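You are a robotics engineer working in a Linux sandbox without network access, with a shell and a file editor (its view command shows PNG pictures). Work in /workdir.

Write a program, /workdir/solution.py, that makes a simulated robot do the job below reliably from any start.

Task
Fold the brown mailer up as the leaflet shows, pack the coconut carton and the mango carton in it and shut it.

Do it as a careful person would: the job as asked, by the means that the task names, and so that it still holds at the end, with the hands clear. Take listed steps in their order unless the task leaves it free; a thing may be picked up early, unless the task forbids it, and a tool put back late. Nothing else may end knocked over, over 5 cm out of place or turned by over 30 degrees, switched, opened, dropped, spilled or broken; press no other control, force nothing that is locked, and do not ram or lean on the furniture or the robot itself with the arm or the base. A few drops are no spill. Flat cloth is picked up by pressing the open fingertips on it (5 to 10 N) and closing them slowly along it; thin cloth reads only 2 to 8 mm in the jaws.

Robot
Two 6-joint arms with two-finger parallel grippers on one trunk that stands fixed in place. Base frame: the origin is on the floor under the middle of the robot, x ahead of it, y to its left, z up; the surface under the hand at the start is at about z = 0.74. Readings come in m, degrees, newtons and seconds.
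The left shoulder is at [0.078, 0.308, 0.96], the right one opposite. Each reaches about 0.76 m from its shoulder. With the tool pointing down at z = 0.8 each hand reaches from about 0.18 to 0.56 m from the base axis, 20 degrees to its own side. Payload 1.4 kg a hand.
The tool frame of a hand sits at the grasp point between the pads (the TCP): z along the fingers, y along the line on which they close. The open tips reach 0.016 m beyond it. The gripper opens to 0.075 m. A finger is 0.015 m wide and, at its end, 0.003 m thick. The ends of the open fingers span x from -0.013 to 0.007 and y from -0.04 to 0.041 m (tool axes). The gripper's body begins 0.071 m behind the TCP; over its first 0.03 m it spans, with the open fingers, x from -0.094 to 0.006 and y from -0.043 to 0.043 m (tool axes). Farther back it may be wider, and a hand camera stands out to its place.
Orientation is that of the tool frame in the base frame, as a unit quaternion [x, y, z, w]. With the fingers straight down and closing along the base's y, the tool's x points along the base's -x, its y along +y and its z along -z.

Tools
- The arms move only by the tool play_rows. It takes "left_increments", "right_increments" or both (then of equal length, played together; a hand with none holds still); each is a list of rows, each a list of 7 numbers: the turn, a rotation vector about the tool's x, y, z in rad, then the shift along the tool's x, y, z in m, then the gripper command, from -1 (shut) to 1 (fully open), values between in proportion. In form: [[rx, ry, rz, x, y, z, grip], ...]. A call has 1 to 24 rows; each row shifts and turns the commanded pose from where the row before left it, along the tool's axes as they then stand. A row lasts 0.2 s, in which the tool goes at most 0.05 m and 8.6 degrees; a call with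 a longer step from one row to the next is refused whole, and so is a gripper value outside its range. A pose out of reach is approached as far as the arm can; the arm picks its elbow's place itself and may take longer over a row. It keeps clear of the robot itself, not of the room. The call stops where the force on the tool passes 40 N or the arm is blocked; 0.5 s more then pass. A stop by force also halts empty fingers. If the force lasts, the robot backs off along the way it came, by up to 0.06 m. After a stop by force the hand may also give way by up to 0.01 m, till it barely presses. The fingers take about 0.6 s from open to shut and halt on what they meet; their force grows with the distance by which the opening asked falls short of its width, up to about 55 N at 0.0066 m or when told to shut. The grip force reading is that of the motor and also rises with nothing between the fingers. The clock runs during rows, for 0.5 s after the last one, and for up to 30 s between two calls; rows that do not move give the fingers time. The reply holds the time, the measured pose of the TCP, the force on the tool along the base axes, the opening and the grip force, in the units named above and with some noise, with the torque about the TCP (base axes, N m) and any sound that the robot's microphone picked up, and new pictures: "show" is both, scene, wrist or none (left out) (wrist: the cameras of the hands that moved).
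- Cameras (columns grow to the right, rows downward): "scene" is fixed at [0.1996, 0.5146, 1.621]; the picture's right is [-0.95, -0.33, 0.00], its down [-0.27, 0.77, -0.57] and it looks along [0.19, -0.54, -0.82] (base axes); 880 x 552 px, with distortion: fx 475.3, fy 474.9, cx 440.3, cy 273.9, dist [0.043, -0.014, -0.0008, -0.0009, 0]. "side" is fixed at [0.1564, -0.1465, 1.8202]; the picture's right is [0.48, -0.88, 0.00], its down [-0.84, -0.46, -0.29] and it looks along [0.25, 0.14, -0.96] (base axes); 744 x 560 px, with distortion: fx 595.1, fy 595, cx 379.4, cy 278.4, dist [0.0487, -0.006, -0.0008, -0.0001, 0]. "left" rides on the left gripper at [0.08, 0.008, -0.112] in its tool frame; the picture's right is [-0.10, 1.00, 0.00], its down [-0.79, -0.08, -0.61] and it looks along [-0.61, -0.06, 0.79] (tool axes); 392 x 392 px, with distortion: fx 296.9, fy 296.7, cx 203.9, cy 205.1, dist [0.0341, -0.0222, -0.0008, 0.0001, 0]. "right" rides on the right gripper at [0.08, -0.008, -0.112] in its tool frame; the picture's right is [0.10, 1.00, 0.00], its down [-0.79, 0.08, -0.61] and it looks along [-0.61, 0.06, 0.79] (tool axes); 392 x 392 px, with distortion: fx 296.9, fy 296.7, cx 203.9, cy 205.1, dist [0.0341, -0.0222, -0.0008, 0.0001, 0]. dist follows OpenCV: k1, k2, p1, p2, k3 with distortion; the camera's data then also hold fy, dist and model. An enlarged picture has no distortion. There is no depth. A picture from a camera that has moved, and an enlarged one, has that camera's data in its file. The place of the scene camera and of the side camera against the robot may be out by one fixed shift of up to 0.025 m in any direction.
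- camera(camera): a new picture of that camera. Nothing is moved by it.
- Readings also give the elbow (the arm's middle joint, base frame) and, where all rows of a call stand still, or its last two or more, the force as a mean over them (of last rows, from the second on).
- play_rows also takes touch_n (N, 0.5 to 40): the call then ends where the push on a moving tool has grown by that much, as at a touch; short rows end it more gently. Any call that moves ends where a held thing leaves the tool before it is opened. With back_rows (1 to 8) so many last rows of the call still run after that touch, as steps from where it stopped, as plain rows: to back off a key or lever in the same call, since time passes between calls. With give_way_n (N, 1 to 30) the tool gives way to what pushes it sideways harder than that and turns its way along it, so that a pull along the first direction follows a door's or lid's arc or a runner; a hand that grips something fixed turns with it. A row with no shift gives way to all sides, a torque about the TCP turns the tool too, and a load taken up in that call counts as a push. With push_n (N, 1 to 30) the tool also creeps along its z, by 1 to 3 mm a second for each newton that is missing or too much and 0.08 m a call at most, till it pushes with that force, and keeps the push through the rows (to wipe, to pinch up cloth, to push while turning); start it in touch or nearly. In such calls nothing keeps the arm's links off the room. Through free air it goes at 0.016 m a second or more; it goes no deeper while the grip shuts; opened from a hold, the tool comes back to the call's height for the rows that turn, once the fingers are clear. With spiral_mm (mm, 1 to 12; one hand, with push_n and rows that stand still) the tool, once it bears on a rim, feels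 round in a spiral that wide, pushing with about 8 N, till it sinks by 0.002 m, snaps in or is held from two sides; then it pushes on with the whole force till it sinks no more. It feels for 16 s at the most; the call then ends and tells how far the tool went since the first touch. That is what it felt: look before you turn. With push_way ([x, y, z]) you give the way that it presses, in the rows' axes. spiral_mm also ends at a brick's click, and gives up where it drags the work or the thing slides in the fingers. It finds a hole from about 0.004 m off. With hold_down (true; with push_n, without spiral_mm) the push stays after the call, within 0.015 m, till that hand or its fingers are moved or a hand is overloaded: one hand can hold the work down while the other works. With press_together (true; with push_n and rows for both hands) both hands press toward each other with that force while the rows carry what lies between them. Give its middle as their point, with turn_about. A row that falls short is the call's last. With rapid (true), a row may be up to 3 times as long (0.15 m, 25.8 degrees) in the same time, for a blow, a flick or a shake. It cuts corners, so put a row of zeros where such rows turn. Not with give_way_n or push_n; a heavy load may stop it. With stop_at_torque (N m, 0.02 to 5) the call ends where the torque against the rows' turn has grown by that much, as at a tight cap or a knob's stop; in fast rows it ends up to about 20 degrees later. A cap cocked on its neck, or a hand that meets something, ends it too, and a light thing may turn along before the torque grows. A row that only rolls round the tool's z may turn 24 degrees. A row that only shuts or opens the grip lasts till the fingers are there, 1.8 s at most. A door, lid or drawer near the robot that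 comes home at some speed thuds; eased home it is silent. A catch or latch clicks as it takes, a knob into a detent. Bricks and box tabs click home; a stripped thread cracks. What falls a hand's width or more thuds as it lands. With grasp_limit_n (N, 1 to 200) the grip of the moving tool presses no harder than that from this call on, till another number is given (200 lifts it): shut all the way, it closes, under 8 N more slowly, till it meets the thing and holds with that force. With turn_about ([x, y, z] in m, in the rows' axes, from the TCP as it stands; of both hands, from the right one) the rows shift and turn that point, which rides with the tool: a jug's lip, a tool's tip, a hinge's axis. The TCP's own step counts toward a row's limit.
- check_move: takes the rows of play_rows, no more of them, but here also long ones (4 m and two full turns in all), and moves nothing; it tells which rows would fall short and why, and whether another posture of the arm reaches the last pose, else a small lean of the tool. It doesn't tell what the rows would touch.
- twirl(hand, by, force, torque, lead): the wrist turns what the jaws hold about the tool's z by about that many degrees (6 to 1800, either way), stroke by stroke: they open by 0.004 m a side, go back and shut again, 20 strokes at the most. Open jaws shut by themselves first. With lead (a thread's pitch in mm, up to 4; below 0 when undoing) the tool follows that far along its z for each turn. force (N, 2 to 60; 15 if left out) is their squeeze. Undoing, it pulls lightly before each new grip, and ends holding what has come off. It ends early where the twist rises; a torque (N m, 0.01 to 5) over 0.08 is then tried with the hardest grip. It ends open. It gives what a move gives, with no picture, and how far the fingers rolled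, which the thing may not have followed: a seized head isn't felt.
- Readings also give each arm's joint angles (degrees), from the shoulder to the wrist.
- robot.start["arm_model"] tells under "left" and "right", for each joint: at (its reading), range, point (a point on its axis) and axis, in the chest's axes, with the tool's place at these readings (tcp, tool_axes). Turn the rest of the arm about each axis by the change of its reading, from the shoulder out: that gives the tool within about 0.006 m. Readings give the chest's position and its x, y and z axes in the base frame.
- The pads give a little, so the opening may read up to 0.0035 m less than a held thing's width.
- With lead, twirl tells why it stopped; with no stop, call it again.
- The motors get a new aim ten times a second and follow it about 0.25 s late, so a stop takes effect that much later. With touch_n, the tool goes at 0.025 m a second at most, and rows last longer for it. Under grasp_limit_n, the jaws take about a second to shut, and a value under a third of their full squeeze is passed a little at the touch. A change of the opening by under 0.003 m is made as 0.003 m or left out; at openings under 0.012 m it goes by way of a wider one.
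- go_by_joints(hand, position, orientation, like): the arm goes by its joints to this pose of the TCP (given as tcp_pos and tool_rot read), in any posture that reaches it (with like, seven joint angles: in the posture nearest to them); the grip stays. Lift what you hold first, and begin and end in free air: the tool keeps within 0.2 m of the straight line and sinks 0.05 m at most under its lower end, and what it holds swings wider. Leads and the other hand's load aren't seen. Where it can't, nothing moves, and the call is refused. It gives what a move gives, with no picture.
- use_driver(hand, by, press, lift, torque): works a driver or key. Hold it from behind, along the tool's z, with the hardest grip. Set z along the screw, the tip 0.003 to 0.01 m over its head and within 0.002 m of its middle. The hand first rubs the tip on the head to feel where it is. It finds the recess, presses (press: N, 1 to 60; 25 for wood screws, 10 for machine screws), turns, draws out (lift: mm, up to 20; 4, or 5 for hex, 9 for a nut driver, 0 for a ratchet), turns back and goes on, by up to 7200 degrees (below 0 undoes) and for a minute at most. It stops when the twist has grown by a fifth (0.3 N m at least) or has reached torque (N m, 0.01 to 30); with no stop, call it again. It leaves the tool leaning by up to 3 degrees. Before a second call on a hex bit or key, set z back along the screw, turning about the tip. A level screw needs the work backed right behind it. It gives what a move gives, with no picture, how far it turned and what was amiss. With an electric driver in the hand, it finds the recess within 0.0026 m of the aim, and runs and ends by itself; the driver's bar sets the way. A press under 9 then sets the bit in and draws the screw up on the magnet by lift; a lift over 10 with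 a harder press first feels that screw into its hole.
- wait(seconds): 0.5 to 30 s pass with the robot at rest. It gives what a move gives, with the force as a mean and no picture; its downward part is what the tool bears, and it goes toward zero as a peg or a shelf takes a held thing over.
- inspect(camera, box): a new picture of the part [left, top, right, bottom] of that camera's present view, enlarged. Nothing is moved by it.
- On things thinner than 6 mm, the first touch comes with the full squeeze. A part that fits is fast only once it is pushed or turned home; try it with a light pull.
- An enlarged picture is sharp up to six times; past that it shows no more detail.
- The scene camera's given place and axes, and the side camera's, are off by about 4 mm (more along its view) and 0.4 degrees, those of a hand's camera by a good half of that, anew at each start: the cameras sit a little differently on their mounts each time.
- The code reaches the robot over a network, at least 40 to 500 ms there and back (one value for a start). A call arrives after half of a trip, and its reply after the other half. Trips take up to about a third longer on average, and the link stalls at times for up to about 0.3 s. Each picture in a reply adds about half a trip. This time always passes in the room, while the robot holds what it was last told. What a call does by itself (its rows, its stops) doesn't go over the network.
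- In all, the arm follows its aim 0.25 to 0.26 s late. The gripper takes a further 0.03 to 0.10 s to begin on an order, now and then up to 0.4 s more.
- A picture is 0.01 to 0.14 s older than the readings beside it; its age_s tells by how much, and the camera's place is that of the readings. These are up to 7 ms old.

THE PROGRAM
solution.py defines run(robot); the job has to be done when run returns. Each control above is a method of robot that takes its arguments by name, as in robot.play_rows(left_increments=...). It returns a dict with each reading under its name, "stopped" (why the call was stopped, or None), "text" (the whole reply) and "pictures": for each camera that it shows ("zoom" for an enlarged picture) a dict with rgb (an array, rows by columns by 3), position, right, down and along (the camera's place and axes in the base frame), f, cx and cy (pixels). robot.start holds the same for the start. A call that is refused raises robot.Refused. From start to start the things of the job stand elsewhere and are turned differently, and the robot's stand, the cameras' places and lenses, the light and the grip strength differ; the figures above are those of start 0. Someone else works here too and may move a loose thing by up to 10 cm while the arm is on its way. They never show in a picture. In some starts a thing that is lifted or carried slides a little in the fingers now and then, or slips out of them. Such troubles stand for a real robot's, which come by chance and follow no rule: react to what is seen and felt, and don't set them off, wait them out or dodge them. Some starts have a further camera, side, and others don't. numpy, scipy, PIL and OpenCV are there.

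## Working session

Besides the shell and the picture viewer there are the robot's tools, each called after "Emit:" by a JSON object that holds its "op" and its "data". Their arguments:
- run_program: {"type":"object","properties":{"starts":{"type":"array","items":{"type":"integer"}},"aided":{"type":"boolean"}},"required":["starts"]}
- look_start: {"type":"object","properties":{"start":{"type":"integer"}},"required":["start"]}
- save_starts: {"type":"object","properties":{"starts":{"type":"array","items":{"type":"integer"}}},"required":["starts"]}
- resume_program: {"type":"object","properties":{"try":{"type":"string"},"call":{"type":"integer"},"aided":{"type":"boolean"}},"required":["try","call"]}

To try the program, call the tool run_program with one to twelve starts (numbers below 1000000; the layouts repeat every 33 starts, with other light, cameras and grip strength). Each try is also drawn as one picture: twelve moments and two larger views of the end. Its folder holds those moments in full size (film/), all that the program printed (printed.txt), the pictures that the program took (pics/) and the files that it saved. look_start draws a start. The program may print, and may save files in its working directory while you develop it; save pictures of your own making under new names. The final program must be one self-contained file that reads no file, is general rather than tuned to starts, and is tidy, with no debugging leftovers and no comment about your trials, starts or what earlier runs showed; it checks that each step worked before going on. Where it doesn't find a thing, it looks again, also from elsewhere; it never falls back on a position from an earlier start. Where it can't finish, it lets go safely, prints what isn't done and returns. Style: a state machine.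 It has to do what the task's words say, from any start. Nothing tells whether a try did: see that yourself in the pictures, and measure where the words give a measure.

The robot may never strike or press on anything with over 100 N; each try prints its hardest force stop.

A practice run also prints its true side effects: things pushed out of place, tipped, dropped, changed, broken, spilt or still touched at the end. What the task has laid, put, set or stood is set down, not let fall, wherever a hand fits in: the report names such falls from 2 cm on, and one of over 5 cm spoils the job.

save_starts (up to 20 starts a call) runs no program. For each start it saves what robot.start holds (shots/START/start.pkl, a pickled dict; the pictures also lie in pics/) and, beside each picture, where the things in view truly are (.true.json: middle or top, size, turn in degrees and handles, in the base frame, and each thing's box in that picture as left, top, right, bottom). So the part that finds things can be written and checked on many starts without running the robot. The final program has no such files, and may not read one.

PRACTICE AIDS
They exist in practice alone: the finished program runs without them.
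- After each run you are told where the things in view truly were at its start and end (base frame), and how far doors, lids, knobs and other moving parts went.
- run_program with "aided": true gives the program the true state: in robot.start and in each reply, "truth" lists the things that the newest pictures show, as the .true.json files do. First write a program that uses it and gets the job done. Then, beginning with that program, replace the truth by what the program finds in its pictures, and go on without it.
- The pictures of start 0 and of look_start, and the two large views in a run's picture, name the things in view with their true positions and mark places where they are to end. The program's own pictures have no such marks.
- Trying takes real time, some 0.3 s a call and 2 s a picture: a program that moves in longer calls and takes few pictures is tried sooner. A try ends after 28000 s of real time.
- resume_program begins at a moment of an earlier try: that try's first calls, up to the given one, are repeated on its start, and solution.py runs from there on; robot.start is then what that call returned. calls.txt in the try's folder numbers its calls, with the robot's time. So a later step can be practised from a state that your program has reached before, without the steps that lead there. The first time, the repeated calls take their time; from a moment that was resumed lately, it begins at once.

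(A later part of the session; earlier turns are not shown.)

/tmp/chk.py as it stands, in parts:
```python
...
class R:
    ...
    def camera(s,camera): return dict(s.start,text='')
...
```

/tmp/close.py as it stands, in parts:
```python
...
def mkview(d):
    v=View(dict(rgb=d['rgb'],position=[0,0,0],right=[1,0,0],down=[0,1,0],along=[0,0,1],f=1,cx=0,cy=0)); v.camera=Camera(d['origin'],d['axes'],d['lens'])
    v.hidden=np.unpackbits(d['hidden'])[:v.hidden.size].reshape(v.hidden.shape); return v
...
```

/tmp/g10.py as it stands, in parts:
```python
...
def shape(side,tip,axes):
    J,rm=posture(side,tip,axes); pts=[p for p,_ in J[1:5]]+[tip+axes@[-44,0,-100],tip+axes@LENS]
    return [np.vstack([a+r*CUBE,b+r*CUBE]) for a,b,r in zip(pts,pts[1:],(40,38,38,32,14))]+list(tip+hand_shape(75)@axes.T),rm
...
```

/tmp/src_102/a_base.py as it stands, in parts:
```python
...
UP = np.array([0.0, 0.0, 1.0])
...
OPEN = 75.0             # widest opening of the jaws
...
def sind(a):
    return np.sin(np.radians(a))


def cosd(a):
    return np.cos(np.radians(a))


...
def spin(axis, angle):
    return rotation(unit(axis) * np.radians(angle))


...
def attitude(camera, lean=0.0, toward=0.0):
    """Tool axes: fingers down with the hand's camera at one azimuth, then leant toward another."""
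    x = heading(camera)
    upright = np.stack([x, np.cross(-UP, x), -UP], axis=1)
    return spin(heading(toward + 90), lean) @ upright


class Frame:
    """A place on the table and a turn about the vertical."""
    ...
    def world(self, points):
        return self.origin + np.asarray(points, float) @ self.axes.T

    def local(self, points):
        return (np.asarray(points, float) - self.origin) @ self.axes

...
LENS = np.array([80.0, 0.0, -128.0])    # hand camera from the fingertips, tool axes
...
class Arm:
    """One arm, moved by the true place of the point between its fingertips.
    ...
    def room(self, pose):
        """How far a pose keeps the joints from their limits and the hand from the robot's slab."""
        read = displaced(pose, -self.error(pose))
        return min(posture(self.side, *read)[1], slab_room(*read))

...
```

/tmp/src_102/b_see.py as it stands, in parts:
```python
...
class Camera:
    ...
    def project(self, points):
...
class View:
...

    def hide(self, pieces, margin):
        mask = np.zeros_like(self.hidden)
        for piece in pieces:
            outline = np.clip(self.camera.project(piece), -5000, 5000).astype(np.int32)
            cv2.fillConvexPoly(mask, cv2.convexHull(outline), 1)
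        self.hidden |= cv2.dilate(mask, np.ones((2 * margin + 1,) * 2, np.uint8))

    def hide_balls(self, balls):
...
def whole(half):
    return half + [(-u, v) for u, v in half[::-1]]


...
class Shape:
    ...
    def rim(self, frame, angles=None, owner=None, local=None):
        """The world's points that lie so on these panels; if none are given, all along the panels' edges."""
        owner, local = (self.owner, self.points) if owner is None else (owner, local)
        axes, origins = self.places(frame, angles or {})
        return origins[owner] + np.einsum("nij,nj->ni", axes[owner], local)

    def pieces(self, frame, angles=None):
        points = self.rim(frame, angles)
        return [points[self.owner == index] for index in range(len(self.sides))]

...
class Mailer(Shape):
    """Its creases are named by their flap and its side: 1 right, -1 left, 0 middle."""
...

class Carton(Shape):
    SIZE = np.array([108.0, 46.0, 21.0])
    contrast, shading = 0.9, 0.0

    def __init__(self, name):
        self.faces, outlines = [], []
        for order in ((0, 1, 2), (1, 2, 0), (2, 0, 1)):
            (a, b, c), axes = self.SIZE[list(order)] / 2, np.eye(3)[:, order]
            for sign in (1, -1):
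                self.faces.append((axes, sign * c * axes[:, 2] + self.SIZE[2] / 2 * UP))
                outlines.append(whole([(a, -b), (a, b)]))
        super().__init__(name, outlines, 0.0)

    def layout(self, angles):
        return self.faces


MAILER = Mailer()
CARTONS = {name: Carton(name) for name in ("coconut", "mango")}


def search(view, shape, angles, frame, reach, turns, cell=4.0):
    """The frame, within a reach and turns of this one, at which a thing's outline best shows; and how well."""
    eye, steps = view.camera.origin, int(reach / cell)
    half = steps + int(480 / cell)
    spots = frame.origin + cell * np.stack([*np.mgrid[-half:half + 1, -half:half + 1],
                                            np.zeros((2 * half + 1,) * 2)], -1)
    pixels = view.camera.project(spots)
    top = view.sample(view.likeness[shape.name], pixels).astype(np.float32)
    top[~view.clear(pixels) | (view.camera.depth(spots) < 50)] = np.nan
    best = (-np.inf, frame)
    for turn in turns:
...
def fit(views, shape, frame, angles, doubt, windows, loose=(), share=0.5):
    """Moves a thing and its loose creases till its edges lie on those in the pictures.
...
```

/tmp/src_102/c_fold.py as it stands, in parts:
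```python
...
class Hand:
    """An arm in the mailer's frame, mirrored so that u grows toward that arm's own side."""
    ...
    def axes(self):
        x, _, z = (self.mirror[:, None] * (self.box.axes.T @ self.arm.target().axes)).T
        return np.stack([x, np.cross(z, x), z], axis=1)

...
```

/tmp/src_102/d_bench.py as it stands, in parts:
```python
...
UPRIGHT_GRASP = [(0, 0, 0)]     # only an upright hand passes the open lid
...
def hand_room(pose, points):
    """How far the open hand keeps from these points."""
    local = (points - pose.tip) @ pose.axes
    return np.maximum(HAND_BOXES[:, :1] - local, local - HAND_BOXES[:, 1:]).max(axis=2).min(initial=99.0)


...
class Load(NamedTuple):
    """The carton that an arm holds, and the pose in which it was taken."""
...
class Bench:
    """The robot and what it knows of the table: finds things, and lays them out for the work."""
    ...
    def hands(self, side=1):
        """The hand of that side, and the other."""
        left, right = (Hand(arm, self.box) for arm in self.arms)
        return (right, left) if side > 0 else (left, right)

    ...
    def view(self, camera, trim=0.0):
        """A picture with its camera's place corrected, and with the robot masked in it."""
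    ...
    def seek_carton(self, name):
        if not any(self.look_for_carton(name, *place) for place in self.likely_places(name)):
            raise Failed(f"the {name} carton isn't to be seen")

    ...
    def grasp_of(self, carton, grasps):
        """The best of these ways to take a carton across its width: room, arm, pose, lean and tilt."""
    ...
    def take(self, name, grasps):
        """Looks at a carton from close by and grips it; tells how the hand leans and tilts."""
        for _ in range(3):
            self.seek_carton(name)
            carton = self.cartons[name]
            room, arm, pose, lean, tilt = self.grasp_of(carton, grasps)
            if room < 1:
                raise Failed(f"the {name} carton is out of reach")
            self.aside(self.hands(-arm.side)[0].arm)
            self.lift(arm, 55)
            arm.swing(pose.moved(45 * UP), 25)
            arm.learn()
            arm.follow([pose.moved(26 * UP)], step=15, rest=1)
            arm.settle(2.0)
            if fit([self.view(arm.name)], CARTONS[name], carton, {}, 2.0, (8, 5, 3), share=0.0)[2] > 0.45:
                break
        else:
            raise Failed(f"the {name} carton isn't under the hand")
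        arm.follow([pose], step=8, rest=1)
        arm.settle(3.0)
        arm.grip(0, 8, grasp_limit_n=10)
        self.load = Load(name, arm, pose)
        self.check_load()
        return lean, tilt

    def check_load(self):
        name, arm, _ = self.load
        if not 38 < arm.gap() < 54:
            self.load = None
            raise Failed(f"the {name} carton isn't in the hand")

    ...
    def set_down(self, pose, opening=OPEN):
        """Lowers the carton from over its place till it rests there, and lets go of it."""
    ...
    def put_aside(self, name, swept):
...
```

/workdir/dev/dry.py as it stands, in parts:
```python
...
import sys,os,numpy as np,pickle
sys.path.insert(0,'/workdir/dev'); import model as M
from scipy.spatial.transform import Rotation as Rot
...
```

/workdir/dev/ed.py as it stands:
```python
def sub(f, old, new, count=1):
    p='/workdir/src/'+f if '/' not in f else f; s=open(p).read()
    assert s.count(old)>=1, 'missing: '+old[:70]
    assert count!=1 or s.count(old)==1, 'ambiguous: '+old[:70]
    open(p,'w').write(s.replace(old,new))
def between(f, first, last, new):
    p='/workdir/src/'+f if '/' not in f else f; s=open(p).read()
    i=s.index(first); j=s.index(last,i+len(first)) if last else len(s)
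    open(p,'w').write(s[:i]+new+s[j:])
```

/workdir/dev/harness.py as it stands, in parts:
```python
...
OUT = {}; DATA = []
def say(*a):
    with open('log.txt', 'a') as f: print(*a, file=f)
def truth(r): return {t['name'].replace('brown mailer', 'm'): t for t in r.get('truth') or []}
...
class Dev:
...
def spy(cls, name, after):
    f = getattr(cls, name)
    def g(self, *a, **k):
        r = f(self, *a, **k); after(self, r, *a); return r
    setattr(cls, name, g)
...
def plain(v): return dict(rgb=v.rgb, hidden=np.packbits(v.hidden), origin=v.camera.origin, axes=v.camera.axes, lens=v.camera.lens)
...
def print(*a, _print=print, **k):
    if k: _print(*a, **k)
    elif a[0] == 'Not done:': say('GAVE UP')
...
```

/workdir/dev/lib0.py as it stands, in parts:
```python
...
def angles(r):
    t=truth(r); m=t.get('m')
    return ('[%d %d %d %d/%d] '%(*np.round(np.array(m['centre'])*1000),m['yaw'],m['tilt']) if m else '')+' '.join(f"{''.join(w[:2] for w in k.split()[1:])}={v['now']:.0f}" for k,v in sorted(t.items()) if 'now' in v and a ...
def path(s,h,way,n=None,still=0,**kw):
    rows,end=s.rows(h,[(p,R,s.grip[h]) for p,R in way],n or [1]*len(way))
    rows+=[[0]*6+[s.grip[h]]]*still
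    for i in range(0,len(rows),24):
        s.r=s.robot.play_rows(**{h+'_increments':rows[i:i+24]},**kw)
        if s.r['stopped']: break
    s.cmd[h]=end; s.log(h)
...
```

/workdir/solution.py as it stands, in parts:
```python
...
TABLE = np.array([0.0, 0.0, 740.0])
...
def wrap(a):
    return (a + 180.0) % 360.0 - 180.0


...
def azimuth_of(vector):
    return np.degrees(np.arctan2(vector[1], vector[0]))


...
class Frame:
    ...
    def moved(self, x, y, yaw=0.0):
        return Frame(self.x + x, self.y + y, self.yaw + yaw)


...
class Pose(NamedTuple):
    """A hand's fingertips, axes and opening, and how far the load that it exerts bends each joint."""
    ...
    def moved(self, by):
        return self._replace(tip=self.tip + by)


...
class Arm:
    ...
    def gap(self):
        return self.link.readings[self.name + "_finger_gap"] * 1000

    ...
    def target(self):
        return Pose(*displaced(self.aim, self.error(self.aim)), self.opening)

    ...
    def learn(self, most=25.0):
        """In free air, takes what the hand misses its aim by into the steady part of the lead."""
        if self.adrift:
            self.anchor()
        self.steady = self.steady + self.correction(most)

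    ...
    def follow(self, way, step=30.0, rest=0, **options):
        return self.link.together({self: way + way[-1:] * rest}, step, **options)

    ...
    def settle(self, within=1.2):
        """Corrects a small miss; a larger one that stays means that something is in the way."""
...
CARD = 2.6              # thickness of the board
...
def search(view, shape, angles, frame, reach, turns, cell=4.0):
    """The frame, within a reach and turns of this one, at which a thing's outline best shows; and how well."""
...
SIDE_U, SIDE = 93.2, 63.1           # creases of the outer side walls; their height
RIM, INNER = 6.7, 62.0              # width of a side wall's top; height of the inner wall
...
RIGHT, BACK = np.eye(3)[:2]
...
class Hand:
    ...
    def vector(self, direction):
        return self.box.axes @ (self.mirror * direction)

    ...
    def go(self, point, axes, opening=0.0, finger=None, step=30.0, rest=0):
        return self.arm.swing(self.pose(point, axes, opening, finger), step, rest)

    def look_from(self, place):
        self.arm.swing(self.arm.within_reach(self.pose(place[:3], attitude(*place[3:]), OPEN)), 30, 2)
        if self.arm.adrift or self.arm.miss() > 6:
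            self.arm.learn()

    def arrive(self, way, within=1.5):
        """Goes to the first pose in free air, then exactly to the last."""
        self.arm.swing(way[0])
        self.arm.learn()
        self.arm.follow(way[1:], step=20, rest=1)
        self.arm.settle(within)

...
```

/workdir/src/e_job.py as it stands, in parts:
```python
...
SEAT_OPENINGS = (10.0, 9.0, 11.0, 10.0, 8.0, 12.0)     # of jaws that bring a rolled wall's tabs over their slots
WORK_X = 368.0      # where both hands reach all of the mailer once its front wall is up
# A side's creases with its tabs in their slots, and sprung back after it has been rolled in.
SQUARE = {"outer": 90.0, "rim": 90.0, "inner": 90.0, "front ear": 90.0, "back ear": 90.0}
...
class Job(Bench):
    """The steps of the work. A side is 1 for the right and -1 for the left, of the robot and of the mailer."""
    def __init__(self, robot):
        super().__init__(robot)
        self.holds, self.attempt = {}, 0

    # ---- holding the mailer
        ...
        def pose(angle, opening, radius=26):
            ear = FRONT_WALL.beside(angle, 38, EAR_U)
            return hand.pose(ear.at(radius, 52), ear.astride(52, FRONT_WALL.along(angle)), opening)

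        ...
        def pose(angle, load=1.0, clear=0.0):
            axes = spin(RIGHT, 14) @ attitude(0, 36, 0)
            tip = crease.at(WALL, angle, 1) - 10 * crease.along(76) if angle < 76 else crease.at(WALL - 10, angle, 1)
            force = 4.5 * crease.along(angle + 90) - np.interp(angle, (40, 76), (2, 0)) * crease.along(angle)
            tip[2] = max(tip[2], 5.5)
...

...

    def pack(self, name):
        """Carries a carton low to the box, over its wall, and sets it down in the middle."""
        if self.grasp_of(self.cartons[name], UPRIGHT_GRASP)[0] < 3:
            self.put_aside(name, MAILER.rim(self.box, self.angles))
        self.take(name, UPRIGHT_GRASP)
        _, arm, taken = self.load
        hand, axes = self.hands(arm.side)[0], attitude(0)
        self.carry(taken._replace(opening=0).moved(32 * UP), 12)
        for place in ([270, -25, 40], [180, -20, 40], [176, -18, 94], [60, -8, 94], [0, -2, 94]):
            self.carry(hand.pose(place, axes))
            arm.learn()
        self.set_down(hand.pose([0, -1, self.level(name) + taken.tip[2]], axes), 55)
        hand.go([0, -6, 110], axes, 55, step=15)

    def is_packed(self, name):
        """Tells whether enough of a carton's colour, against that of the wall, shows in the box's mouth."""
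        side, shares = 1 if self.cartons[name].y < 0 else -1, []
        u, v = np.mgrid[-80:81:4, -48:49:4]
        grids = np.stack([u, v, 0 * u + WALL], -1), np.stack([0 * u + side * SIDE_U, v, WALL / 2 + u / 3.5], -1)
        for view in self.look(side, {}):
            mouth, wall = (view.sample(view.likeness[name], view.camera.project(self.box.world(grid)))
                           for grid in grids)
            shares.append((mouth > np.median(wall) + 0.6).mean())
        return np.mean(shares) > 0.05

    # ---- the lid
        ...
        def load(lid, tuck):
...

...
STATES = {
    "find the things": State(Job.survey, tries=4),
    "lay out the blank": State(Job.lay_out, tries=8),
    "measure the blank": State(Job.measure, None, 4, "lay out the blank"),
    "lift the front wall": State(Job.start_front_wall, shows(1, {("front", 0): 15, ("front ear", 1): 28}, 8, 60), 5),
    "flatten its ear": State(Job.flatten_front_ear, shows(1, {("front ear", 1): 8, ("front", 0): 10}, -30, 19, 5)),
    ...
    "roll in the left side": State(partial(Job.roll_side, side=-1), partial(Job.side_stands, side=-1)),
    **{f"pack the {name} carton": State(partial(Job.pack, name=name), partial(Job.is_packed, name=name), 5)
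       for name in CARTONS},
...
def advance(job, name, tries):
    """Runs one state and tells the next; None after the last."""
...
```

```bash
cd /workdir && cat > /tmp/close2.py <<'EOF'
import sys; sys.path.insert(0,'/tmp')
from close import *
def filled(view, shape, frame):
    pix = view.camera.project(shape.rim(frame)).astype(np.int32)
    mask = np.zeros_like(view.hidden); cv2.fillConvexPoly(mask, cv2.convexHull(pix), 1)
    k = lambda n: np.ones((n, n), np.uint8)
    inside = (cv2.erode(mask, k(9)) > 0) & (view.hidden == 0)
    ring = (cv2.dilate(mask, k(61)) > cv2.dilate(mask, k(17))) & (view.hidden == 0)
    L = view.likeness[shape.name]
    base = np.median(L[ring])
    return [(L[inside] > base + m).mean() for m in (0.15, 0.25, 0.35, 0.5)], np.percentile(L[inside]-base,[10,50]), inside.sum()
for run in sorted(glob.glob('/workdir/runs/103_*')):
    O=pickle.load(open(run+'/out.pkl','rb')); n=0
    for k,d in O.items():
        if not k.endswith('close'): continue
        n+=1
        if n>6: break
        v=mkview(d['views'][0]); S=CARTONS[d['name']]; F=Frame(*d['frame'])
        a=filled(v,S,F)
        sh=[]
        for du,dv in ((0,10),(0,-10),(0,18),(0,-18),(25,0),(-25,0)):
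            p=F.world([du,dv,0]); sh.append(filled(v,S,Frame(p[0],p[1],F.yaw))[0][1])
        print(run[-6:],k,d['name'],np.round(a[0],2),np.round(a[1],2),a[2],'shifted',np.round(sh,2))
EOF
python /tmp/close2.py
```

```text
189389 40_close coconut [0.03 0.02 0.02 0.02] [-0.12 -0.05] 14381 shifted [0.12 0.   0.19 0.   0.04 0.01]
189389 46_close coconut [0.97 0.97 0.96 0.96] [0.68 1.26] 14290 shifted [0.82 0.78 0.64 0.61 0.98 0.63]
189389 496_close coconut [1.   1.   1.   0.97] [0.67 1.3 ] 14319 shifted [0.83 0.84 0.63 0.67 0.9  0.72]
189389 519_close mango [0.93 0.92 0.91 0.89] [0.4  1.63] 15662 shifted [0.74 0.77 0.59 0.61 0.79 0.7 ]
398881 40_close coconut [1.   1.   1.   0.98] [0.65 1.15] 16691 shifted [0.78 0.89 0.59 0.71 0.94 0.85]
398881 55_close mango [0.89 0.86 0.81 0.73] [0.12 1.08] 13899 shifted [0.74 0.67 0.57 0.53 0.72 0.64]
398881 62_close mango [0.87 0.83 0.8  0.74] [0.07 1.04] 14131 shifted [0.75 0.65 0.59 0.52 0.67 0.64]
398881 71_close mango [0.89 0.85 0.8  0.72] [0.1 1.1] 13507 shifted [0.74 0.66 0.57 0.53 0.7  0.62]
398881 83_close mango [0.9  0.87 0.83 0.76] [0.13 1.01] 14431 shifted [0.77 0.66 0.6  0.52 0.73 0.69]
398881 92_close mango [0.87 0.83 0.77 0.68] [0.07 1.1 ] 12949 shifted [0.72 0.65 0.56 0.52 0.68 0.57]
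732438 42_close coconut [1.   1.   1.   0.96] [0.59 1.18] 13345 shifted [0.85 0.84 0.68 0.67 0.73 0.89]
732438 551_close coconut [1.   1.   1.   0.97] [0.65 1.26] 14709 shifted [0.86 0.81 0.68 0.63 0.89 0.72]
732438 575_close mango [0.91 0.9  0.89 0.86] [0.27 1.91] 15387 shifted [0.8  0.69 0.61 0.57 0.78 0.7 ]
732455 39_close coconut [1. 1. 1. 1.] [0.83 1.31] 15744 shifted [0.85 0.82 0.67 0.64 0.96 0.78]
732455 59_close mango [0.9  0.89 0.88 0.84] [0.19 1.43] 15307 shifted [0.72 0.8  0.63 0.64 0.71 0.78]
732455 488_close coconut [1.   1.   1.   0.98] [0.73 1.34] 15208 shifted [0.85 0.82 0.67 0.64 0.89 0.74]
732455 512_close mango [0.91 0.89 0.87 0.84] [0.19 1.47] 15941 shifted [0.76 0.69 0.57 0.55 0.72 0.7 ]
889504 39_close coconut [1. 1. 1. 1.] [0.75 1.29] 16492 shifted [0.85 0.81 0.67 0.63 0.93 0.81]
889504 59_close mango [0.92 0.91 0.9  0.87] [0.36 1.67] 15729 shifted [0.76 0.76 0.62 0.58 0.79 0.73]
889504 501_close coconut [1.   1.   1.   0.98] [0.69 1.28] 16663 shifted [0.85 0.81 0.67 0.64 0.89 0.81]
889504 532_close coconut [1.   0.99 0.99 0.99] [0.75 1.4 ] 16189 shifted [0.83 0.82 0.66 0.64 0.89 0.76]
889504 559_close mango [0.93 0.92 0.91 0.89] [0.43 1.58] 15277 shifted [0.79 0.74 0.63 0.57 0.77 0.71]
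```

```bash
cd /workdir && ls runs | tail -30; ls runs/102_start732438 | head; grep -l "isn't in the hand" runs/0[89]*/printed.txt runs/10*/printed.txt | wc -l; grep -H "isn't in the hand" runs/08[4-9]*/printed.txt runs/09*/printed.txt runs/10*/printed.txt; head -5 runs/102_start732438/calls.txt; cat runs/102_start732438/printed.txt
```

```text
093_start1089
093_start221
094_start1018
094_start1039
094_start1041
094_start1053
095_start1053
096_start1053
097_start1053
098_start1053
099_start1018
100_start1039
101_start1041
102_start143766
102_start189389
102_start256047
102_start398881
102_start405274
102_start550718
102_start726862
102_start732438
102_start732455
102_start759586
102_start796302
102_start889504
103_start189389
103_start398881
103_start732438
103_start732455
103_start889504
calls.txt
film
film.png
pics
printed.txt
solution.py
9
runs/084_start112/printed.txt:pack the coconut carton: the coconut carton isn't in the hand
runs/084_start118/printed.txt:lay out the blank: the mango carton isn't in the hand
runs/085_start201/printed.txt:pack the mango carton: the mango carton isn't in the hand
runs/085_start204/printed.txt:pack the coconut carton: the coconut carton isn't in the hand
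runs/085_start207/printed.txt:pack the coconut carton: the coconut carton isn't in the hand
runs/093_start1089/printed.txt:pack the coconut carton: the coconut carton isn't in the hand
runs/102_start256047/printed.txt:pack the mango carton: the mango carton isn't in the hand
runs/102_start732438/printed.txt:pack the coconut carton: the coconut carton isn't in the hand
runs/102_start732455/printed.txt:lay out the blank: the coconut carton isn't in the hand
runs/102_start732455/printed.txt:pack the coconut carton: the coconut carton isn't in the hand
1 4.2 s play_rows
2 8.4 s play_rows
3 8.7 s camera
4 15.4 s play_rows
5 18.0 s play_rows
pack the coconut carton: the coconut carton isn't in the hand
pack the coconut carton: the coconut carton isn't to be seen
pack the coconut carton: the coconut carton isn't to be seen
pack the coconut carton: the coconut carton isn't to be seen
pack the coconut carton: the coconut carton isn't to be seen
Not done: pack the coconut carton, pack the mango carton, fold the left wing, fold the right wing, fold the tuck flap, lower the lid, press the lid home, step back
```

```bash
cd /workdir && for s in 732438 889504 189389 732455; do echo == $s; ls runs/103_start$s | grep ck | tr '\n' ' '; echo; tail -22 runs/103_start$s/log.txt | cut -c1-200; done
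```

```text
== 732438
ck_0.pkl ck_1.pkl ck_10.pkl ck_11.pkl ck_12.pkl ck_13.pkl ck_14.pkl ck_15.pkl ck_16.pkl ck_17.pkl ck_18.pkl ck_19.pkl ck_2.pkl ck_20.pkl ck_21.pkl ck_22.pkl ck_23.pkl ck_24.pkl ck_25.pkl ck_3.pkl ck_4.pkl ck_5.1.pkl ck_5.pkl ck_6.pkl ck_7.pkl ck_8.pkl ck_9.pkl 
  close mango agree 0.74 est-true -6.4 -0.5 -0.9
  took mango right (0, 0) gap 45.2
  look R [396 4 -89] off 1 1 0.6 a0.66  
20 fold the left wing #594 1312s
  look R [396 4 -89] off 0 1 0.6 a0.67  
  look L [396 3 -89] off -0 -0 -0.3 a0.66  
  look L [396 3 -89] off -0 -1 -0.4 a0.70 wL=93/93 
21 fold the right wing #624 1376s
  look L [396 3 -89] off -0 -0 -0.5 a0.66  
  look R [397 5 -89] off 1 1 -0.4 a0.64  
  look R [398 4 -89] off 0 0 -0.6 a0.64 wR=90/92 
22 fold the tuck flap #658 1441s
  look R [398 4 -88] off 0 1 0.2 a0.70 tuck=65/? lid=-9/-9 
23 lower the lid #676 1478s
  look L [397 3 -89] off -0 -1 -0.3 a0.65  
  look R [398 4 -88] off 1 2 0.2 a0.70 lid=-8/-9 tuck=60/62 
  look R [397 3 -89] off -0 1 0.1 a0.74 lid=89/87 tuck=81/92 
24 press the lid home #720 1561s
  look R [397 3 -89] off -0 1 0.1 a0.70 lid=89/89 tuck=87/91 
25 step back #731 1584s
  look R [398 3 -88] off 0 0 0.1 a0.69 lid=90/? tuck=87/? 
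DONE 1605s [400 7 1 -88/0] beL=90 beR=90 feL=90 feR=90 inL=90 inR=92 outL=90 outR=90 topL=90 topR=88 wL=93 wR=92
== 889504
ck_0.pkl ck_1.pkl ck_10.pkl ck_11.pkl ck_12.pkl ck_13.pkl ck_14.pkl ck_15.pkl ck_16.pkl ck_17.pkl ck_18.1.pkl ck_18.pkl ck_19.pkl ck_2.pkl ck_20.pkl ck_21.pkl ck_22.pkl ck_23.pkl ck_24.pkl ck_25.pkl ck_3.pkl ck_4.pkl ck_5.pkl ck_6.pkl ck_7.pkl ck_8.pkl ck_9.pkl 
  close mango agree 0.83 est-true -1.5 -0.4 -0.4
  took mango right (0, 0) gap 44.9
  look R [400 -4 -90] off -0 -1 0.2 a0.68  
20 fold the left wing #578 1329s
  look R [400 -4 -90] off -0 -1 0.3 a0.67  
  look L [402 -4 -90] off 0 -1 0.5 a0.71  
  look L [402 -3 -91] off 0 -1 0.1 a0.74 wL=87/93 
21 fold the right wing #608 1395s
  look L [402 -3 -91] off 0 0 0.4 a0.68  
  look R [402 -3 -91] off -0 -0 0.0 a0.70  
  look R [403 -3 -91] off -1 -0 0.0 a0.69 wR=95/94 
22 fold the tuck flap #640 1462s
  look R [406 -4 -90] off 0 -1 0.1 a0.72 tuck=64/? lid=-8/-8 
23 lower the lid #655 1496s
  look L [405 -2 -90] off -0 1 0.2 a0.68  
  look R [405 -3 -89] off -0 -0 0.5 a0.72 lid=-8/-8 tuck=64/61 
  look R [405 -3 -89] off -0 -0 0.4 a0.74 lid=89/87 tuck=85/92 
24 press the lid home #696 1580s
  look R [405 -4 -89] off -0 -1 0.4 a0.70 lid=93/90 tuck=93/90 
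25 step back #707 1604s
  look R [405 -4 -89] off -1 -1 0.7 a0.73 lid=93/? tuck=93/? 
DONE 1627s [406 -3 1 -89/0] beL=90 beR=90 feL=90 feR=90 inL=90 inR=89 outL=90 outR=90 topL=90 topR=90 wL=92 wR=94
== 189389
ck_0.pkl ck_1.pkl ck_10.pkl ck_11.pkl ck_12.pkl ck_13.pkl ck_14.pkl ck_15.pkl ck_16.pkl ck_17.pkl ck_18.pkl ck_19.pkl ck_2.pkl ck_20.pkl ck_21.pkl ck_22.pkl ck_23.pkl ck_24.pkl ck_25.pkl ck_3.pkl ck_4.pkl ck_5.pkl ck_6.pkl ck_7.pkl ck_8.pkl ck_9.pkl 
  close mango agree 0.70 est-true 0.1 -1.2 -0.8
  took mango right (0, 0) gap 45.5
  look R [387 5 -88] off 1 0 0.6 a0.63  
20 fold the left wing #537 1200s
  look R [387 5 -88] off 1 0 0.7 a0.63  
  look L [388 5 -88] off 0 0 -0.0 a0.67  
  look L [388 5 -88] off -1 0 -0.1 a0.68 wL=87/93 
21 fold the right wing #566 1263s
  look L [389 5 -88] off -0 0 0.1 a0.65  
  look R [389 5 -88] off 0 0 -0.5 a0.63  
  look R [390 6 -88] off 0 1 -0.4 a0.66 wR=93/93 
22 fold the tuck flap #599 1328s
  look R [392 6 -87] off 1 0 -0.5 a0.72 tuck=64/? lid=-8/-8 
23 lower the lid #614 1362s
  look L [391 6 -87] off 0 -0 0.3 a0.65  
  look R [391 6 -87] off 0 1 -0.0 a0.73 lid=-8/-8 tuck=61/61 
  look R [391 5 -87] off 0 0 -0.0 a0.76 lid=89/87 tuck=85/92 
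24 press the lid home #656 1445s
  look R [391 5 -86] off 0 -0 0.1 a0.79 lid=93/91 tuck=84/89 
25 step back #667 1468s
  look R [391 5 -86] off 0 -0 0.4 a0.73 lid=91/? tuck=107/? 
DONE 1490s [395 2 1 -86/0] beL=90 beR=90 feL=90 feR=90 inL=91 inR=89 outL=90 outR=90 topL=89 topR=90 wL=93 wR=93
== 732455
ck_0.pkl ck_1.pkl ck_10.pkl ck_11.pkl ck_12.pkl ck_13.pkl ck_14.pkl ck_15.pkl ck_16.pkl ck_17.pkl ck_18.pkl ck_19.pkl ck_2.pkl ck_20.pkl ck_21.pkl ck_22.pkl ck_23.pkl ck_24.pkl ck_25.pkl ck_3.pkl ck_4.pkl ck_5.pkl ck_6.pkl ck_7.pkl ck_8.pkl ck_9.pkl 
  close mango agree 0.79 est-true 6.0 -0.2 0.6
  took mango right (0, 0) gap 45.1
  look R [386 4 -89] off -0 1 0.5 a0.67  
20 fold the left wing #529 1064s
  look R [386 4 -89] off -0 1 0.3 a0.68  
  look L [386 3 -89] off -1 -1 0.3 a0.67  
  look L [387 4 -89] off -1 0 0.0 a0.69 wL=93/94 
21 fold the right wing #558 1121s
  look L [387 4 -89] off -1 0 -0.3 a0.67  
  look R [389 4 -90] off 1 -0 -0.5 a0.62  
  look R [388 4 -89] off 0 0 -0.3 a0.62 wR=88/89 
22 fold the tuck flap #592 1182s
  look R [391 5 -88] off 0 1 -0.1 a0.68 tuck=66/? lid=-9/-8 
23 lower the lid #607 1212s
  look L [390 4 -89] off -0 0 -0.3 a0.70  
  look R [391 5 -88] off 0 1 0.0 a0.73 lid=-8/-8 tuck=52/63 
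  look R [390 5 -88] off -0 1 0.1 a0.75 lid=88/88 tuck=85/91 
24 press the lid home #651 1288s
  look R [390 4 -88] off 0 0 0.1 a0.74 lid=93/90 tuck=83/90 
25 step back #662 1309s
  look R [390 4 -88] off 0 0 0.3 a0.71 lid=93/? tuck=94/? 
DONE 1329s [400 -4 1 -89/0] beL=90 beR=90 feL=90 feR=90 inL=90 inR=89 outL=90 outR=90 topL=89 topR=91 wL=94 wR=89
```

```bash
cd /workdir && cat dev/ed.py; python - <<'EOF'
import pickle,glob
O=pickle.load(open('/workdir/runs/103_start732438/out.pkl','rb'))
print([d['true'] for k,d in O.items() if k.endswith('close')][-1])
EOF
python - <<'EOF'
import sys; sys.path.insert(0,'/tmp')
from close import *
class L: readings={'right_tool_rot':[0,1,0,0],'right_tcp_pos':[.3,-.4,.95],'right_finger_gap':.075}
arm=Arm(L,'right')
for bx in (365,385,405):
  h=Hand(arm,Frame(bx,0,-90))
  for place in ((120,-8,150,0,20,180),(130,-8,140,0,25,180),(40,-8,150,0,10,180),(60,-15,140,0,0,0),(110,-30,140,300,10,120),(100,-40,140,270,0,0),(93,-30,140,270,15,90)):
    p=h.pose(place[:3],attitude(*place[3:]),OPEN)
    cam=h.box.local(p.tip+p.axes@LENS)
    card=MAILER.rim(h.box,{(n,s):a for n,a in SQUARE.items() for s in (1,-1)}|{('front',0):90,('back',0):90})
    print(bx,place,'room %.0f'%arm.room(p),'cam',cam.round(),'hand room %.0f'%hand_room(p,card))
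EOF
```

```text
def sub(f, old, new, count=1):
    p='/workdir/src/'+f if '/' not in f else f; s=open(p).read()
    assert s.count(old)>=1, 'missing: '+old[:70]
    assert count!=1 or s.count(old)==1, 'ambiguous: '+old[:70]
    open(p,'w').write(s.replace(old,new))
def between(f, first, last, new):
    p='/workdir/src/'+f if '/' not in f else f; s=open(p).read()
    i=s.index(first); j=s.index(last,i+len(first)) if last else len(s)
    open(p,'w').write(s[:i]+new+s[j:])
{'name': 'mango carton', 'centre': [0.536, -0.446, 0.75], 'size': [0.108, 0.046, 0.021], 'yaw': -73.0, 'tilt': 0, 'foot_top_z': [0.74, 0.761]}
365 (120, -8, 150, 0, 20, 180) room 9 cam [151.  -8. 298.] hand room 14
365 (130, -8, 140, 0, 25, 180) room 9 cam [148.  -8. 290.] hand room 15
365 (40, -8, 150, 0, 10, 180) room 7 cam [ 97.  -8. 290.] hand room 15
365 (60, -15, 140, 0, 0, 0) room 23 cam [140. -15. 268.] hand room 22
365 (110, -30, 140, 300, 10, 120) room 13 cam [138. -79. 280.] hand room -17
365 (100, -40, 140, 270, 0, 0) room 27 cam [ 100. -120.  268.] hand room 3
365 (93, -30, 140, 270, 15, 90) room 9 cam [ 93. -74. 284.] hand room -31
385 (120, -8, 150, 0, 20, 180) room 8 cam [151.  -8. 298.] hand room 14
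385 (130, -8, 140, 0, 25, 180) room 7 cam [148.  -8. 290.] hand room 15
385 (40, -8, 150, 0, 10, 180) room 4 cam [ 97.  -8. 290.] hand room 15
385 (60, -15, 140, 0, 0, 0) room 21 cam [140. -15. 268.] hand room 22
385 (110, -30, 140, 300, 10, 120) room 11 cam [138. -79. 280.] hand room -17
385 (100, -40, 140, 270, 0, 0) room 25 cam [ 100. -120.  268.] hand room 3
385 (93, -30, 140, 270, 15, 90) room 6 cam [ 93. -74. 284.] hand room -31
405 (120, -8, 150, 0, 20, 180) room 5 cam [151.  -8. 298.] hand room 14
405 (130, -8, 140, 0, 25, 180) room 4 cam [148.  -8. 290.] hand room 15
405 (40, -8, 150, 0, 10, 180) room 1 cam [ 97.  -8. 290.] hand room 15
405 (60, -15, 140, 0, 0, 0) room 19 cam [140. -15. 268.] hand room 22
405 (110, -30, 140, 300, 10, 120) room 7 cam [138. -79. 280.] hand room -17
405 (100, -40, 140, 270, 0, 0) room 23 cam [ 100. -120.  268.] hand room 3
405 (93, -30, 140, 270, 15, 90) room 2 cam [ 93. -74. 284.] hand room -31
```

```bash
cd /workdir && cat > /tmp/p1.py <<'EOF'
import sys; sys.path.insert(0,'/workdir/dev')
from ed import *
# ---- A
sub('b_see.py','''    def hide(self, pieces, margin):
        mask = np.zeros_like(self.hidden)
        for piece in pieces:
            outline = np.clip(self.camera.project(piece), -5000, 5000).astype(np.int32)
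            cv2.fillConvexPoly(mask, cv2.convexHull(outline), 1)
        self.hidden |= cv2.dilate(mask, np.ones((2 * margin + 1,) * 2, np.uint8))
''','''    def cover(self, pieces, margin):
        """The pixels that convex pieces cover, with a margin round them."""
        mask = np.zeros_like(self.hidden)
        for piece in pieces:
            outline = np.clip(self.camera.project(piece), -5000, 5000).astype(np.int32)
            cv2.fillConvexPoly(mask, cv2.convexHull(outline), 1)
        return cv2.dilate(mask, np.ones((2 * margin + 1,) * 2, np.uint8))

    def hide(self, pieces, margin):
        self.hidden |= self.cover(pieces, margin)
''')
between('b_see.py','class Carton(Shape):','MAILER = Mailer()','''class Carton(Shape):
    """It lies flat on the table, unless its angles give a pitch that raises its +u end, or a level that it rests on."""
    SIZE = np.array([108.0, 46.0, 21.0])
    contrast, shading = 0.9, 0.0

    def __init__(self, name):
        self.faces, outlines = [], []
        for order in ((0, 1, 2), (1, 2, 0), (2, 0, 1)):
            (a, b, c), axes = self.SIZE[list(order)] / 2, np.eye(3)[:, order]
            for sign in (1, -1):
                self.faces.append((axes, sign * c * axes[:, 2]))
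                outlines.append(whole([(a, -b), (a, b)]))
        super().__init__(name, outlines, 0.0)

    def middle(self, angles):
        """The height of its middle."""
        pitch = angles.get("pitch", 0.0)
        return angles.get("level", 0.0) + self.SIZE @ np.abs([sind(pitch), 0, cosd(pitch)]) / 2

    def layout(self, angles):
        turn = spin([0, -1, 0], angles.get("pitch", 0.0))
        return [(turn @ axes, turn @ origin + self.middle(angles) * UP) for axes, origin in self.faces]

    def fills(self, view, frame):
        """The share of its outline in a close picture that has more of its colour than the ground round it."""
        inside, near, far = (view.cover(self.pieces(frame), margin) > view.hidden for margin in (0, 8, 30))
        likeness = view.likeness[self.name]
        return (likeness[inside] > np.median(likeness[far & ~near]) + 0.15).mean()


''')
sub('d_bench.py','''        for _ in range(3):
            self.seek_carton(name)
            carton = self.cartons[name]''','''        for least in (0.76, 0.72, 0.66):
            self.seek_carton(name)
            carton = self.cartons[name]''')
sub('d_bench.py','''            if fit([self.view(arm.name)], CARTONS[name], carton, {}, 2.0, (8, 5, 3), share=0.0)[2] > 0.45:''',
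'''            if CARTONS[name].fills(self.view(arm.name), carton) > least:''')
EOF
python /tmp/p1.py && cat > /tmp/close2.py <<'EOF'
import sys; sys.path.insert(0,'/tmp')
from close import *
for run in sorted(glob.glob('/workdir/runs/103_*')):
    O=pickle.load(open(run+'/out.pkl','rb')); n=0
    for k,d in O.items():
        if not k.endswith('close'): continue
        v=mkview(d['views'][0]); S=CARTONS[d['name']]; F=Frame(*d['frame'])
        sh=[]
        for du,dv in ((0,10),(0,-10),(0,15),(0,-15),(25,0),(-25,0)):
            p=F.world([du,dv,0]); sh.append(S.fills(v,Frame(p[0],p[1],F.yaw)))
        print(run[-6:],k,d['name'],'%.2f'%S.fills(v,F),'shifted',np.round(sh,2))
EOF
python /tmp/close2.py
```

```text
189389 40_close coconut 0.05 shifted [0.13 0.   0.17 0.   0.08 0.03]
189389 46_close coconut 0.93 shifted [0.78 0.73 0.67 0.64 0.96 0.64]
189389 496_close coconut 1.00 shifted [0.8  0.8  0.69 0.71 0.88 0.73]
189389 519_close mango 0.93 shifted [0.75 0.76 0.66 0.66 0.79 0.72]
398881 40_close coconut 0.98 shifted [0.76 0.86 0.65 0.75 0.9  0.86]
398881 55_close mango 0.89 shifted [0.73 0.68 0.64 0.57 0.8  0.7 ]
398881 62_close mango 0.85 shifted [0.78 0.64 0.68 0.56 0.7  0.67]
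398881 71_close mango 0.89 shifted [0.74 0.67 0.65 0.57 0.8  0.68]
398881 83_close mango 0.88 shifted [0.77 0.66 0.67 0.56 0.79 0.73]
398881 92_close mango 0.86 shifted [0.73 0.65 0.63 0.56 0.8  0.64]
398881 99_close mango 0.87 shifted [0.74 0.66 0.65 0.56 0.79 0.7 ]
398881 109_close mango 0.85 shifted [0.78 0.62 0.68 0.53 0.78 0.69]
398881 116_close mango 0.82 shifted [0.77 0.59 0.68 0.51 0.79 0.65]
398881 124_close mango 0.85 shifted [0.75 0.64 0.66 0.54 0.82 0.65]
398881 134_close mango 0.88 shifted [0.74 0.66 0.65 0.57 0.8  0.7 ]
398881 140_close mango 0.87 shifted [0.77 0.64 0.67 0.55 0.78 0.71]
398881 146_close mango 0.87 shifted [0.76 0.65 0.66 0.56 0.79 0.71]
398881 158_close mango 0.85 shifted [0.72 0.65 0.63 0.55 0.79 0.63]
398881 167_close mango 0.88 shifted [0.73 0.69 0.63 0.59 0.8  0.67]
398881 176_close mango 0.84 shifted [0.74 0.62 0.65 0.53 0.81 0.63]
398881 188_close mango 0.85 shifted [0.77 0.62 0.68 0.54 0.81 0.66]
398881 197_close mango 0.86 shifted [0.74 0.66 0.64 0.56 0.82 0.66]
398881 203_close mango 0.88 shifted [0.75 0.66 0.65 0.56 0.8  0.69]
398881 212_close mango 0.88 shifted [0.76 0.65 0.66 0.56 0.8  0.73]
398881 221_close mango 0.87 shifted [0.75 0.66 0.65 0.56 0.81 0.66]
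398881 227_close mango 0.82 shifted [0.8  0.59 0.71 0.5  0.76 0.67]
732438 42_close coconut 1.00 shifted [0.84 0.82 0.74 0.71 0.74 0.9 ]
732438 551_close coconut 0.99 shifted [0.84 0.78 0.73 0.67 0.87 0.72]
732438 575_close mango 0.90 shifted [0.8  0.68 0.7  0.6  0.79 0.72]
732455 39_close coconut 1.00 shifted [0.82 0.79 0.72 0.69 0.94 0.78]
732455 59_close mango 0.90 shifted [0.73 0.79 0.66 0.69 0.72 0.77]
732455 488_close coconut 1.00 shifted [0.82 0.79 0.72 0.69 0.88 0.76]
732455 512_close mango 0.92 shifted [0.76 0.73 0.64 0.59 0.75 0.72]
889504 39_close coconut 0.99 shifted [0.82 0.77 0.71 0.67 0.91 0.81]
889504 59_close mango 0.93 shifted [0.75 0.76 0.64 0.66 0.81 0.75]
889504 501_close coconut 0.99 shifted [0.82 0.78 0.72 0.69 0.87 0.81]
889504 532_close coconut 0.98 shifted [0.84 0.79 0.77 0.69 0.88 0.77]
889504 559_close mango 0.94 shifted [0.8  0.78 0.69 0.65 0.79 0.73]
```

```bash
cd /workdir && cat > /tmp/p2.py <<'EOF'
import sys; sys.path.insert(0,'/workdir/dev')
from ed import *
sub('d_bench.py','''        if not 38 < arm.gap() < 54:
            self.load = None
''','''        if not 38 < arm.gap() < 54:
            self.load, self.cartons[name] = None, Frame(*arm.pose().tip[:2], self.cartons[name].yaw)
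''')
sub('e_job.py','''WORK_X = 368.0 ''','''WALL_LOOKS = ((110, -15, 130, 0, 0, 0), (100, -50, 140, 270, 0, 0))     # down on a side wall, inside and out
WORK_X = 368.0 ''')
sub('e_job.py','''        self.holds, self.attempt = {}, 0
''','''        self.holds, self.attempt, self.laid = {}, 0, None
''')
between('e_job.py','    def pack(self, name):','    def is_packed(','''    def lies_at_wall(self, name):
        """How far out, and with which angles, a carton may lie: in the box, on a side wall, or against it."""
        length, _, height = Carton.SIZE
        yield 0.0, {"pitch": 0.0, "level": self.level(name)}
        yield SIDE_U - RIM / 2, {"pitch": 0.0, "level": SIDE + CARD}
        for way, face, level in ((-1, SIDE_U - RIM, self.level(name)), (1, SIDE_U, 0.0)):
            for pitch in np.arange(0.1, 90, 8):
                foot = min(length, (SIDE + CARD - level) / sind(pitch)) * cosd(pitch)
                yield (face + way * (foot - (length * cosd(pitch) - height * sind(pitch)) / 2),
                       {"pitch": -way * pitch, "level": level})

    def find_at_wall(self, name, hand):
        """Looks down on a hand's side wall for a carton: its frame, its angles, and the share of edges that agree."""
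        views, shape, yaw = [], CARTONS[name], azimuth_of(hand.vector(RIGHT))
        for place in WALL_LOOKS:
            hand.look_from(place)
            views.append(self.view(hand.arm.name))
        found = []
        for u, lie in self.lies_at_wall(name):
            frame = Frame(*self.box.world(hand.mirror * [u, 0, 0])[:2], yaw)
            found.append((*search(views[-1], shape, lie, frame, 45, range(-30, 31, 10), 3.0), lie))
        return max((fit(views, shape, frame, lie, 6.0, (12, 8, 5, 3), ("pitch",))
                    for frame, _, lie in sorted(found, key=lambda each: -each[1])[:4]), key=lambda each: each[2])

    def retrieve(self, name):
        """Takes a carton that has slipped at the box, and lays it flat: in the middle, or on the table beside it."""
        hand, _ = self.hands(1 if self.box.local(self.cartons[name].origin)[0] > 0 else -1)
        carton, lie, agree = self.find_at_wall(name, hand)
        if agree < 0.5:
            return
        u, v, _ = hand.mirror * self.box.local(carton.origin)
        turn = hand.arm.side * wrap(carton.yaw - azimuth_of(hand.vector(RIGHT)))
        inside = u < SIDE_U - RIM and lie["level"] < SIDE
        table = hand.pose([260, -20, 8], attitude(0))
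        if inside:
            axes, opening, v = attitude(np.clip(turn, -12, 12)), 62, np.clip(v, -10, 5)
            goal = hand.pose([0, -1, self.level(name) + 8], attitude(0))
        else:
            axes, opening, goal = attitude(turn, np.clip(-lie["pitch"], 15, 35), turn), OPEN, table
        grip = hand.pose([u, v, CARTONS[name].middle(lie) - 2.5], axes, opening)
        hand.arrive([grip.moved((130 - grip.tip[2]) * UP), grip.moved(20 * UP)], 2.0)
        hand.arm.follow([grip], step=8, rest=1)
        hand.arm.settle(3.0)
        hand.arm.grip(0, 8, grasp_limit_n=10)
        self.load = Load(name, hand.arm, table)
        self.carry(grip._replace(opening=0).moved(6 * UP), 6)
        # Its lower end comes down first, at its final place, and the carton swivels flat between the pads.
        short = np.sign(lie["pitch"]) * Carton.SIZE[0] / 2 * (1 - cosd(lie["pitch"]))
        self.carry(goal.moved(hand.vector([-short, 0, grip.tip[2] + 6 - goal.tip[2]])), 10)
        self.set_down(goal, 55)
        self.cartons[name], self.laid = Frame(*goal.tip[:2], self.box.yaw), name if inside else None
        hand.arm.follow([hand.arm.target().moved(hand.vector([0, -5, 110 - goal.tip[2]]))], step=15)

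    def pack(self, name):
        """Carries a carton low to the box, over its wall, and sets it down in the middle."""
        self.laid = None
        if self.attempt and np.linalg.norm(self.cartons[name].origin - self.box.origin) < 200:
            self.retrieve(name)
        if self.laid:
            return
        if self.grasp_of(self.cartons[name], UPRIGHT_GRASP)[0] < 3:
            self.put_aside(name, MAILER.rim(self.box, self.angles))
        self.take(name, UPRIGHT_GRASP)
        _, arm, taken = self.load
        hand, axes = self.hands(arm.side)[0], attitude(0)
        self.carry(taken._replace(opening=0).moved(32 * UP), 12)
        for place in ([270, -25, 40], [180, -20, 40], [176, -18, 94], [60, -8, 94], [0, -2, 94]):
            self.carry(hand.pose(place, axes))
            arm.learn()
        self.set_down(hand.pose([0, -1, self.level(name) + taken.tip[2]], axes), 55)
        self.laid = name
        hand.go([0, -6, 110], axes, 55, step=15)

''')
sub('e_job.py','''        return np.mean(shares) > 0.05
''','''        return np.mean(shares) > 0.05 and (self.laid == name or self.attempt > 2)
''')
sub('e_job.py','''partial(Job.is_packed, name=name), 5)''','''partial(Job.is_packed, name=name), 6)''')
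EOF
python /tmp/p2.py
cat > /tmp/e14.py <<'EOF'
def tcart(name):
    t = truth(Dev.job.link.readings).get(name + ' carton')
    if not t: return None
    c = np.array(t['centre']) * 1000 - TABLE + [*Dev.job.dev_off[:2], 0]
    return 'uvz %s yaw %.0f tilt %s z %s' % (Dev.job.box.local(c).round(), (t['yaw'] - Dev.job.box.yaw + 90) % 180 - 90, t['tilt'], t['foot_top_z'])
_faw = Job.find_at_wall
def faw(self, name, hand):
    Dev.views = []; t0 = _time.process_time(); r = _faw(self, name, hand); dt = _time.process_time() - t0
    t = truth(self.link.readings).get(name + ' carton'); tt = tcart(name)
    for place in EXTRA:
        hand.look_from(place); self.view(hand.arm.name)
    OUT[f'{Dev.count}_wall'] = dict(views=[plain(v) for v in Dev.views], frame=(self.box.x, self.box.y, self.box.yaw), name=name, side=hand.arm.side, true=t, off=self.dev_off, angles=dict(self.angles))
    say('  at wall', name, self.box.local(r[0].origin)[:2].round(), 'z %.0f yaw %.0f' % (CARTONS[name].middle(r[1]), wrap(r[0].yaw - self.box.yaw)), {k: round(float(v)) for k, v in r[1].items()}, 'a%.2f' % r[2], '| true', tt, '%.0fs' % dt)
    return r
Job.find_at_wall = faw
EXTRA = ()
_carry = Bench.carry
def carry(self, pose, step=20.0):
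    arm = self.load.arm; u, v, z = self.hands(arm.side)[0].mirror * self.box.local(pose.tip); now = self.hands(arm.side)[0].place()
    if DROPS and z > 90 and u < DROPS[0] <= now[0] + 5 and now[2] > 85:
        at = DROPS.pop(0); share = np.clip((now[0] - at) / (now[0] - u), 0, 1); last = arm.target()
        mid = Pose(last.tip + share * (pose.tip - last.tip), pose.axes, 0.0)
        say('  DROP at', at)
        arm.follow([mid], step=step); arm.follow([mid._replace(opening=60)], rest=2); arm.follow([pose._replace(opening=20)], step=step)
        arm.grip(0, 3)
        return self.check_load()
    _carry(self, pose, step)
Bench.carry = carry
spy(Job, 'retrieve', lambda s, r, n: (s.view(s.hands(1 if s.cartons[n].y < 0 else -1)[0].arm.name), say('  retrieved', s.laid, tcart(n))))
spy(Job, 'is_packed', lambda s, r, **k: None) if 0 else None
def experiment(job):
    job.laid = None
    for k in ('pack the coconut carton', 'pack the mango carton'): STATES[k] = STATES[k]._replace(tries=12)
    Dev.stop = 20
    name, tries = job.dev_state, Counter(job.dev_tries)
    while name:
        if not tries[name]: DROPS[:] = PLAN.get(name[9:14], [])
        nxt = advance(job, name, tries)
        if nxt: say('  ->', tcart(name.split()[2]))
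        if nxt == name: tries[name] = 1; Dev.n = getattr(Dev, 'n', 0) + 1
        if getattr(Dev, 'n', 0) > 14: break
        name = nxt
DROPS = []
PLAN = {'cocon': [150, 125, 105, 92, 65], 'mango': [135, 100, 50]}
EOF
sed -i 's/^EXTRA = ()/EXTRA = ((40,-15,130,0,0,0),(70,-45,140,300,0,0))/' /tmp/e14.py
python dev/build.py /tmp/e14.py 103_start732438:18 103_start889504:18 103_start189389:18 103_start732455:18; python -c "import ast;ast.parse(open('/workdir/solution.py').read())"
```

```text
resume try 103_start732438 call 544
resume try 103_start889504 call 494
resume try 103_start189389 call 489
resume try 103_start732455 call 481
```

Emit:
{"op": "resume_program", "data": {"try": "103_start732438", "call": 544, "aided": true}}

```text
start 732438: the program ran to its end; ended at 2656 s after 687 calls; force stops 1, the hardest at 40 N; side effects: mailer on the floor; coconut carton was dropped, not set down; coconut carton was let fall 6 cm into its place; picture: runs/104_start732438/film.png
truly, at the start (base frame, m): brown mailer middle [0.466, -0.097, 0.741], turned -122.0 degrees; coconut carton middle [0.612, 0.204, 0.75], turned -109.0 degrees; brown mailer inside top [0.469, -0.099, 0.743], turned -122.0 degrees; mango carton middle [0.536, -0.446, 0.75], turned -73.0 degrees; brown mailer right inner wall middle [0.363, -0.262, 0.741], turned to 0.0 degrees (shut 90.0, open 0.0); brown mailer right wall top middle [0.382, -0.233, 0.741], turned to 0.0 degrees (shut 90.0, open 0.0); brown mailer right outer wall middle [0.4, -0.204, 0.741], turned to -0.0 degrees (shut 90.0, open 0.0)
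truly, at the end (base frame, m): brown mailer middle [0.352, 0.071, 0.069], turned -58.0 degrees; coconut carton middle [0.337, 0.187, 0.763], turned 171.0 degrees; brown mailer inside top [0.353, 0.071, 0.065], turned -58.0 degrees; mango carton middle [0.536, -0.446, 0.75], turned -73.0 degrees
truly, parts that move: brown mailer right inner wall turns from 90 (shut) to 0 (open) degrees: 0 at the start, 0 to 109.5 on the way, 91.8 at the end; brown mailer right wall top turns from 90 (shut) to 0 (open) degrees: 0 at the start, -0.1 to 98.7 on the way, 87.5 at the end; brown mailer right outer wall turns from 90 (shut) to 0 (open) degrees: -0 at the start, -0.1 to 90.4 on the way, 89.6 at the end; brown mailer left front ear turns from 90 (shut) to 0 (open) degrees: -0 at the start, -47.8 to 153.3 on the way, 89.5 at the end; brown mailer left inner wall turns from 90 (shut) to 0 (open) degrees: 0 at the start, 0 to 110 on the way, 89.7 at the end; brown mailer left wall top turns from 90 (shut) to 0 (open) degrees: 0 at the start, -0.1 to 98.3 on the way, 89.6 at the end; brown mailer left outer wall turns from 90 (shut) to 0 (open) degrees: -0 at the start, -0 to 90.7 on the way, 89.5 at the end; brown mailer front wall turns from 90 (shut) to 0 (open) degrees: 0 at the start, 0 to 151.8 on the way, 90.4 at the end
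```

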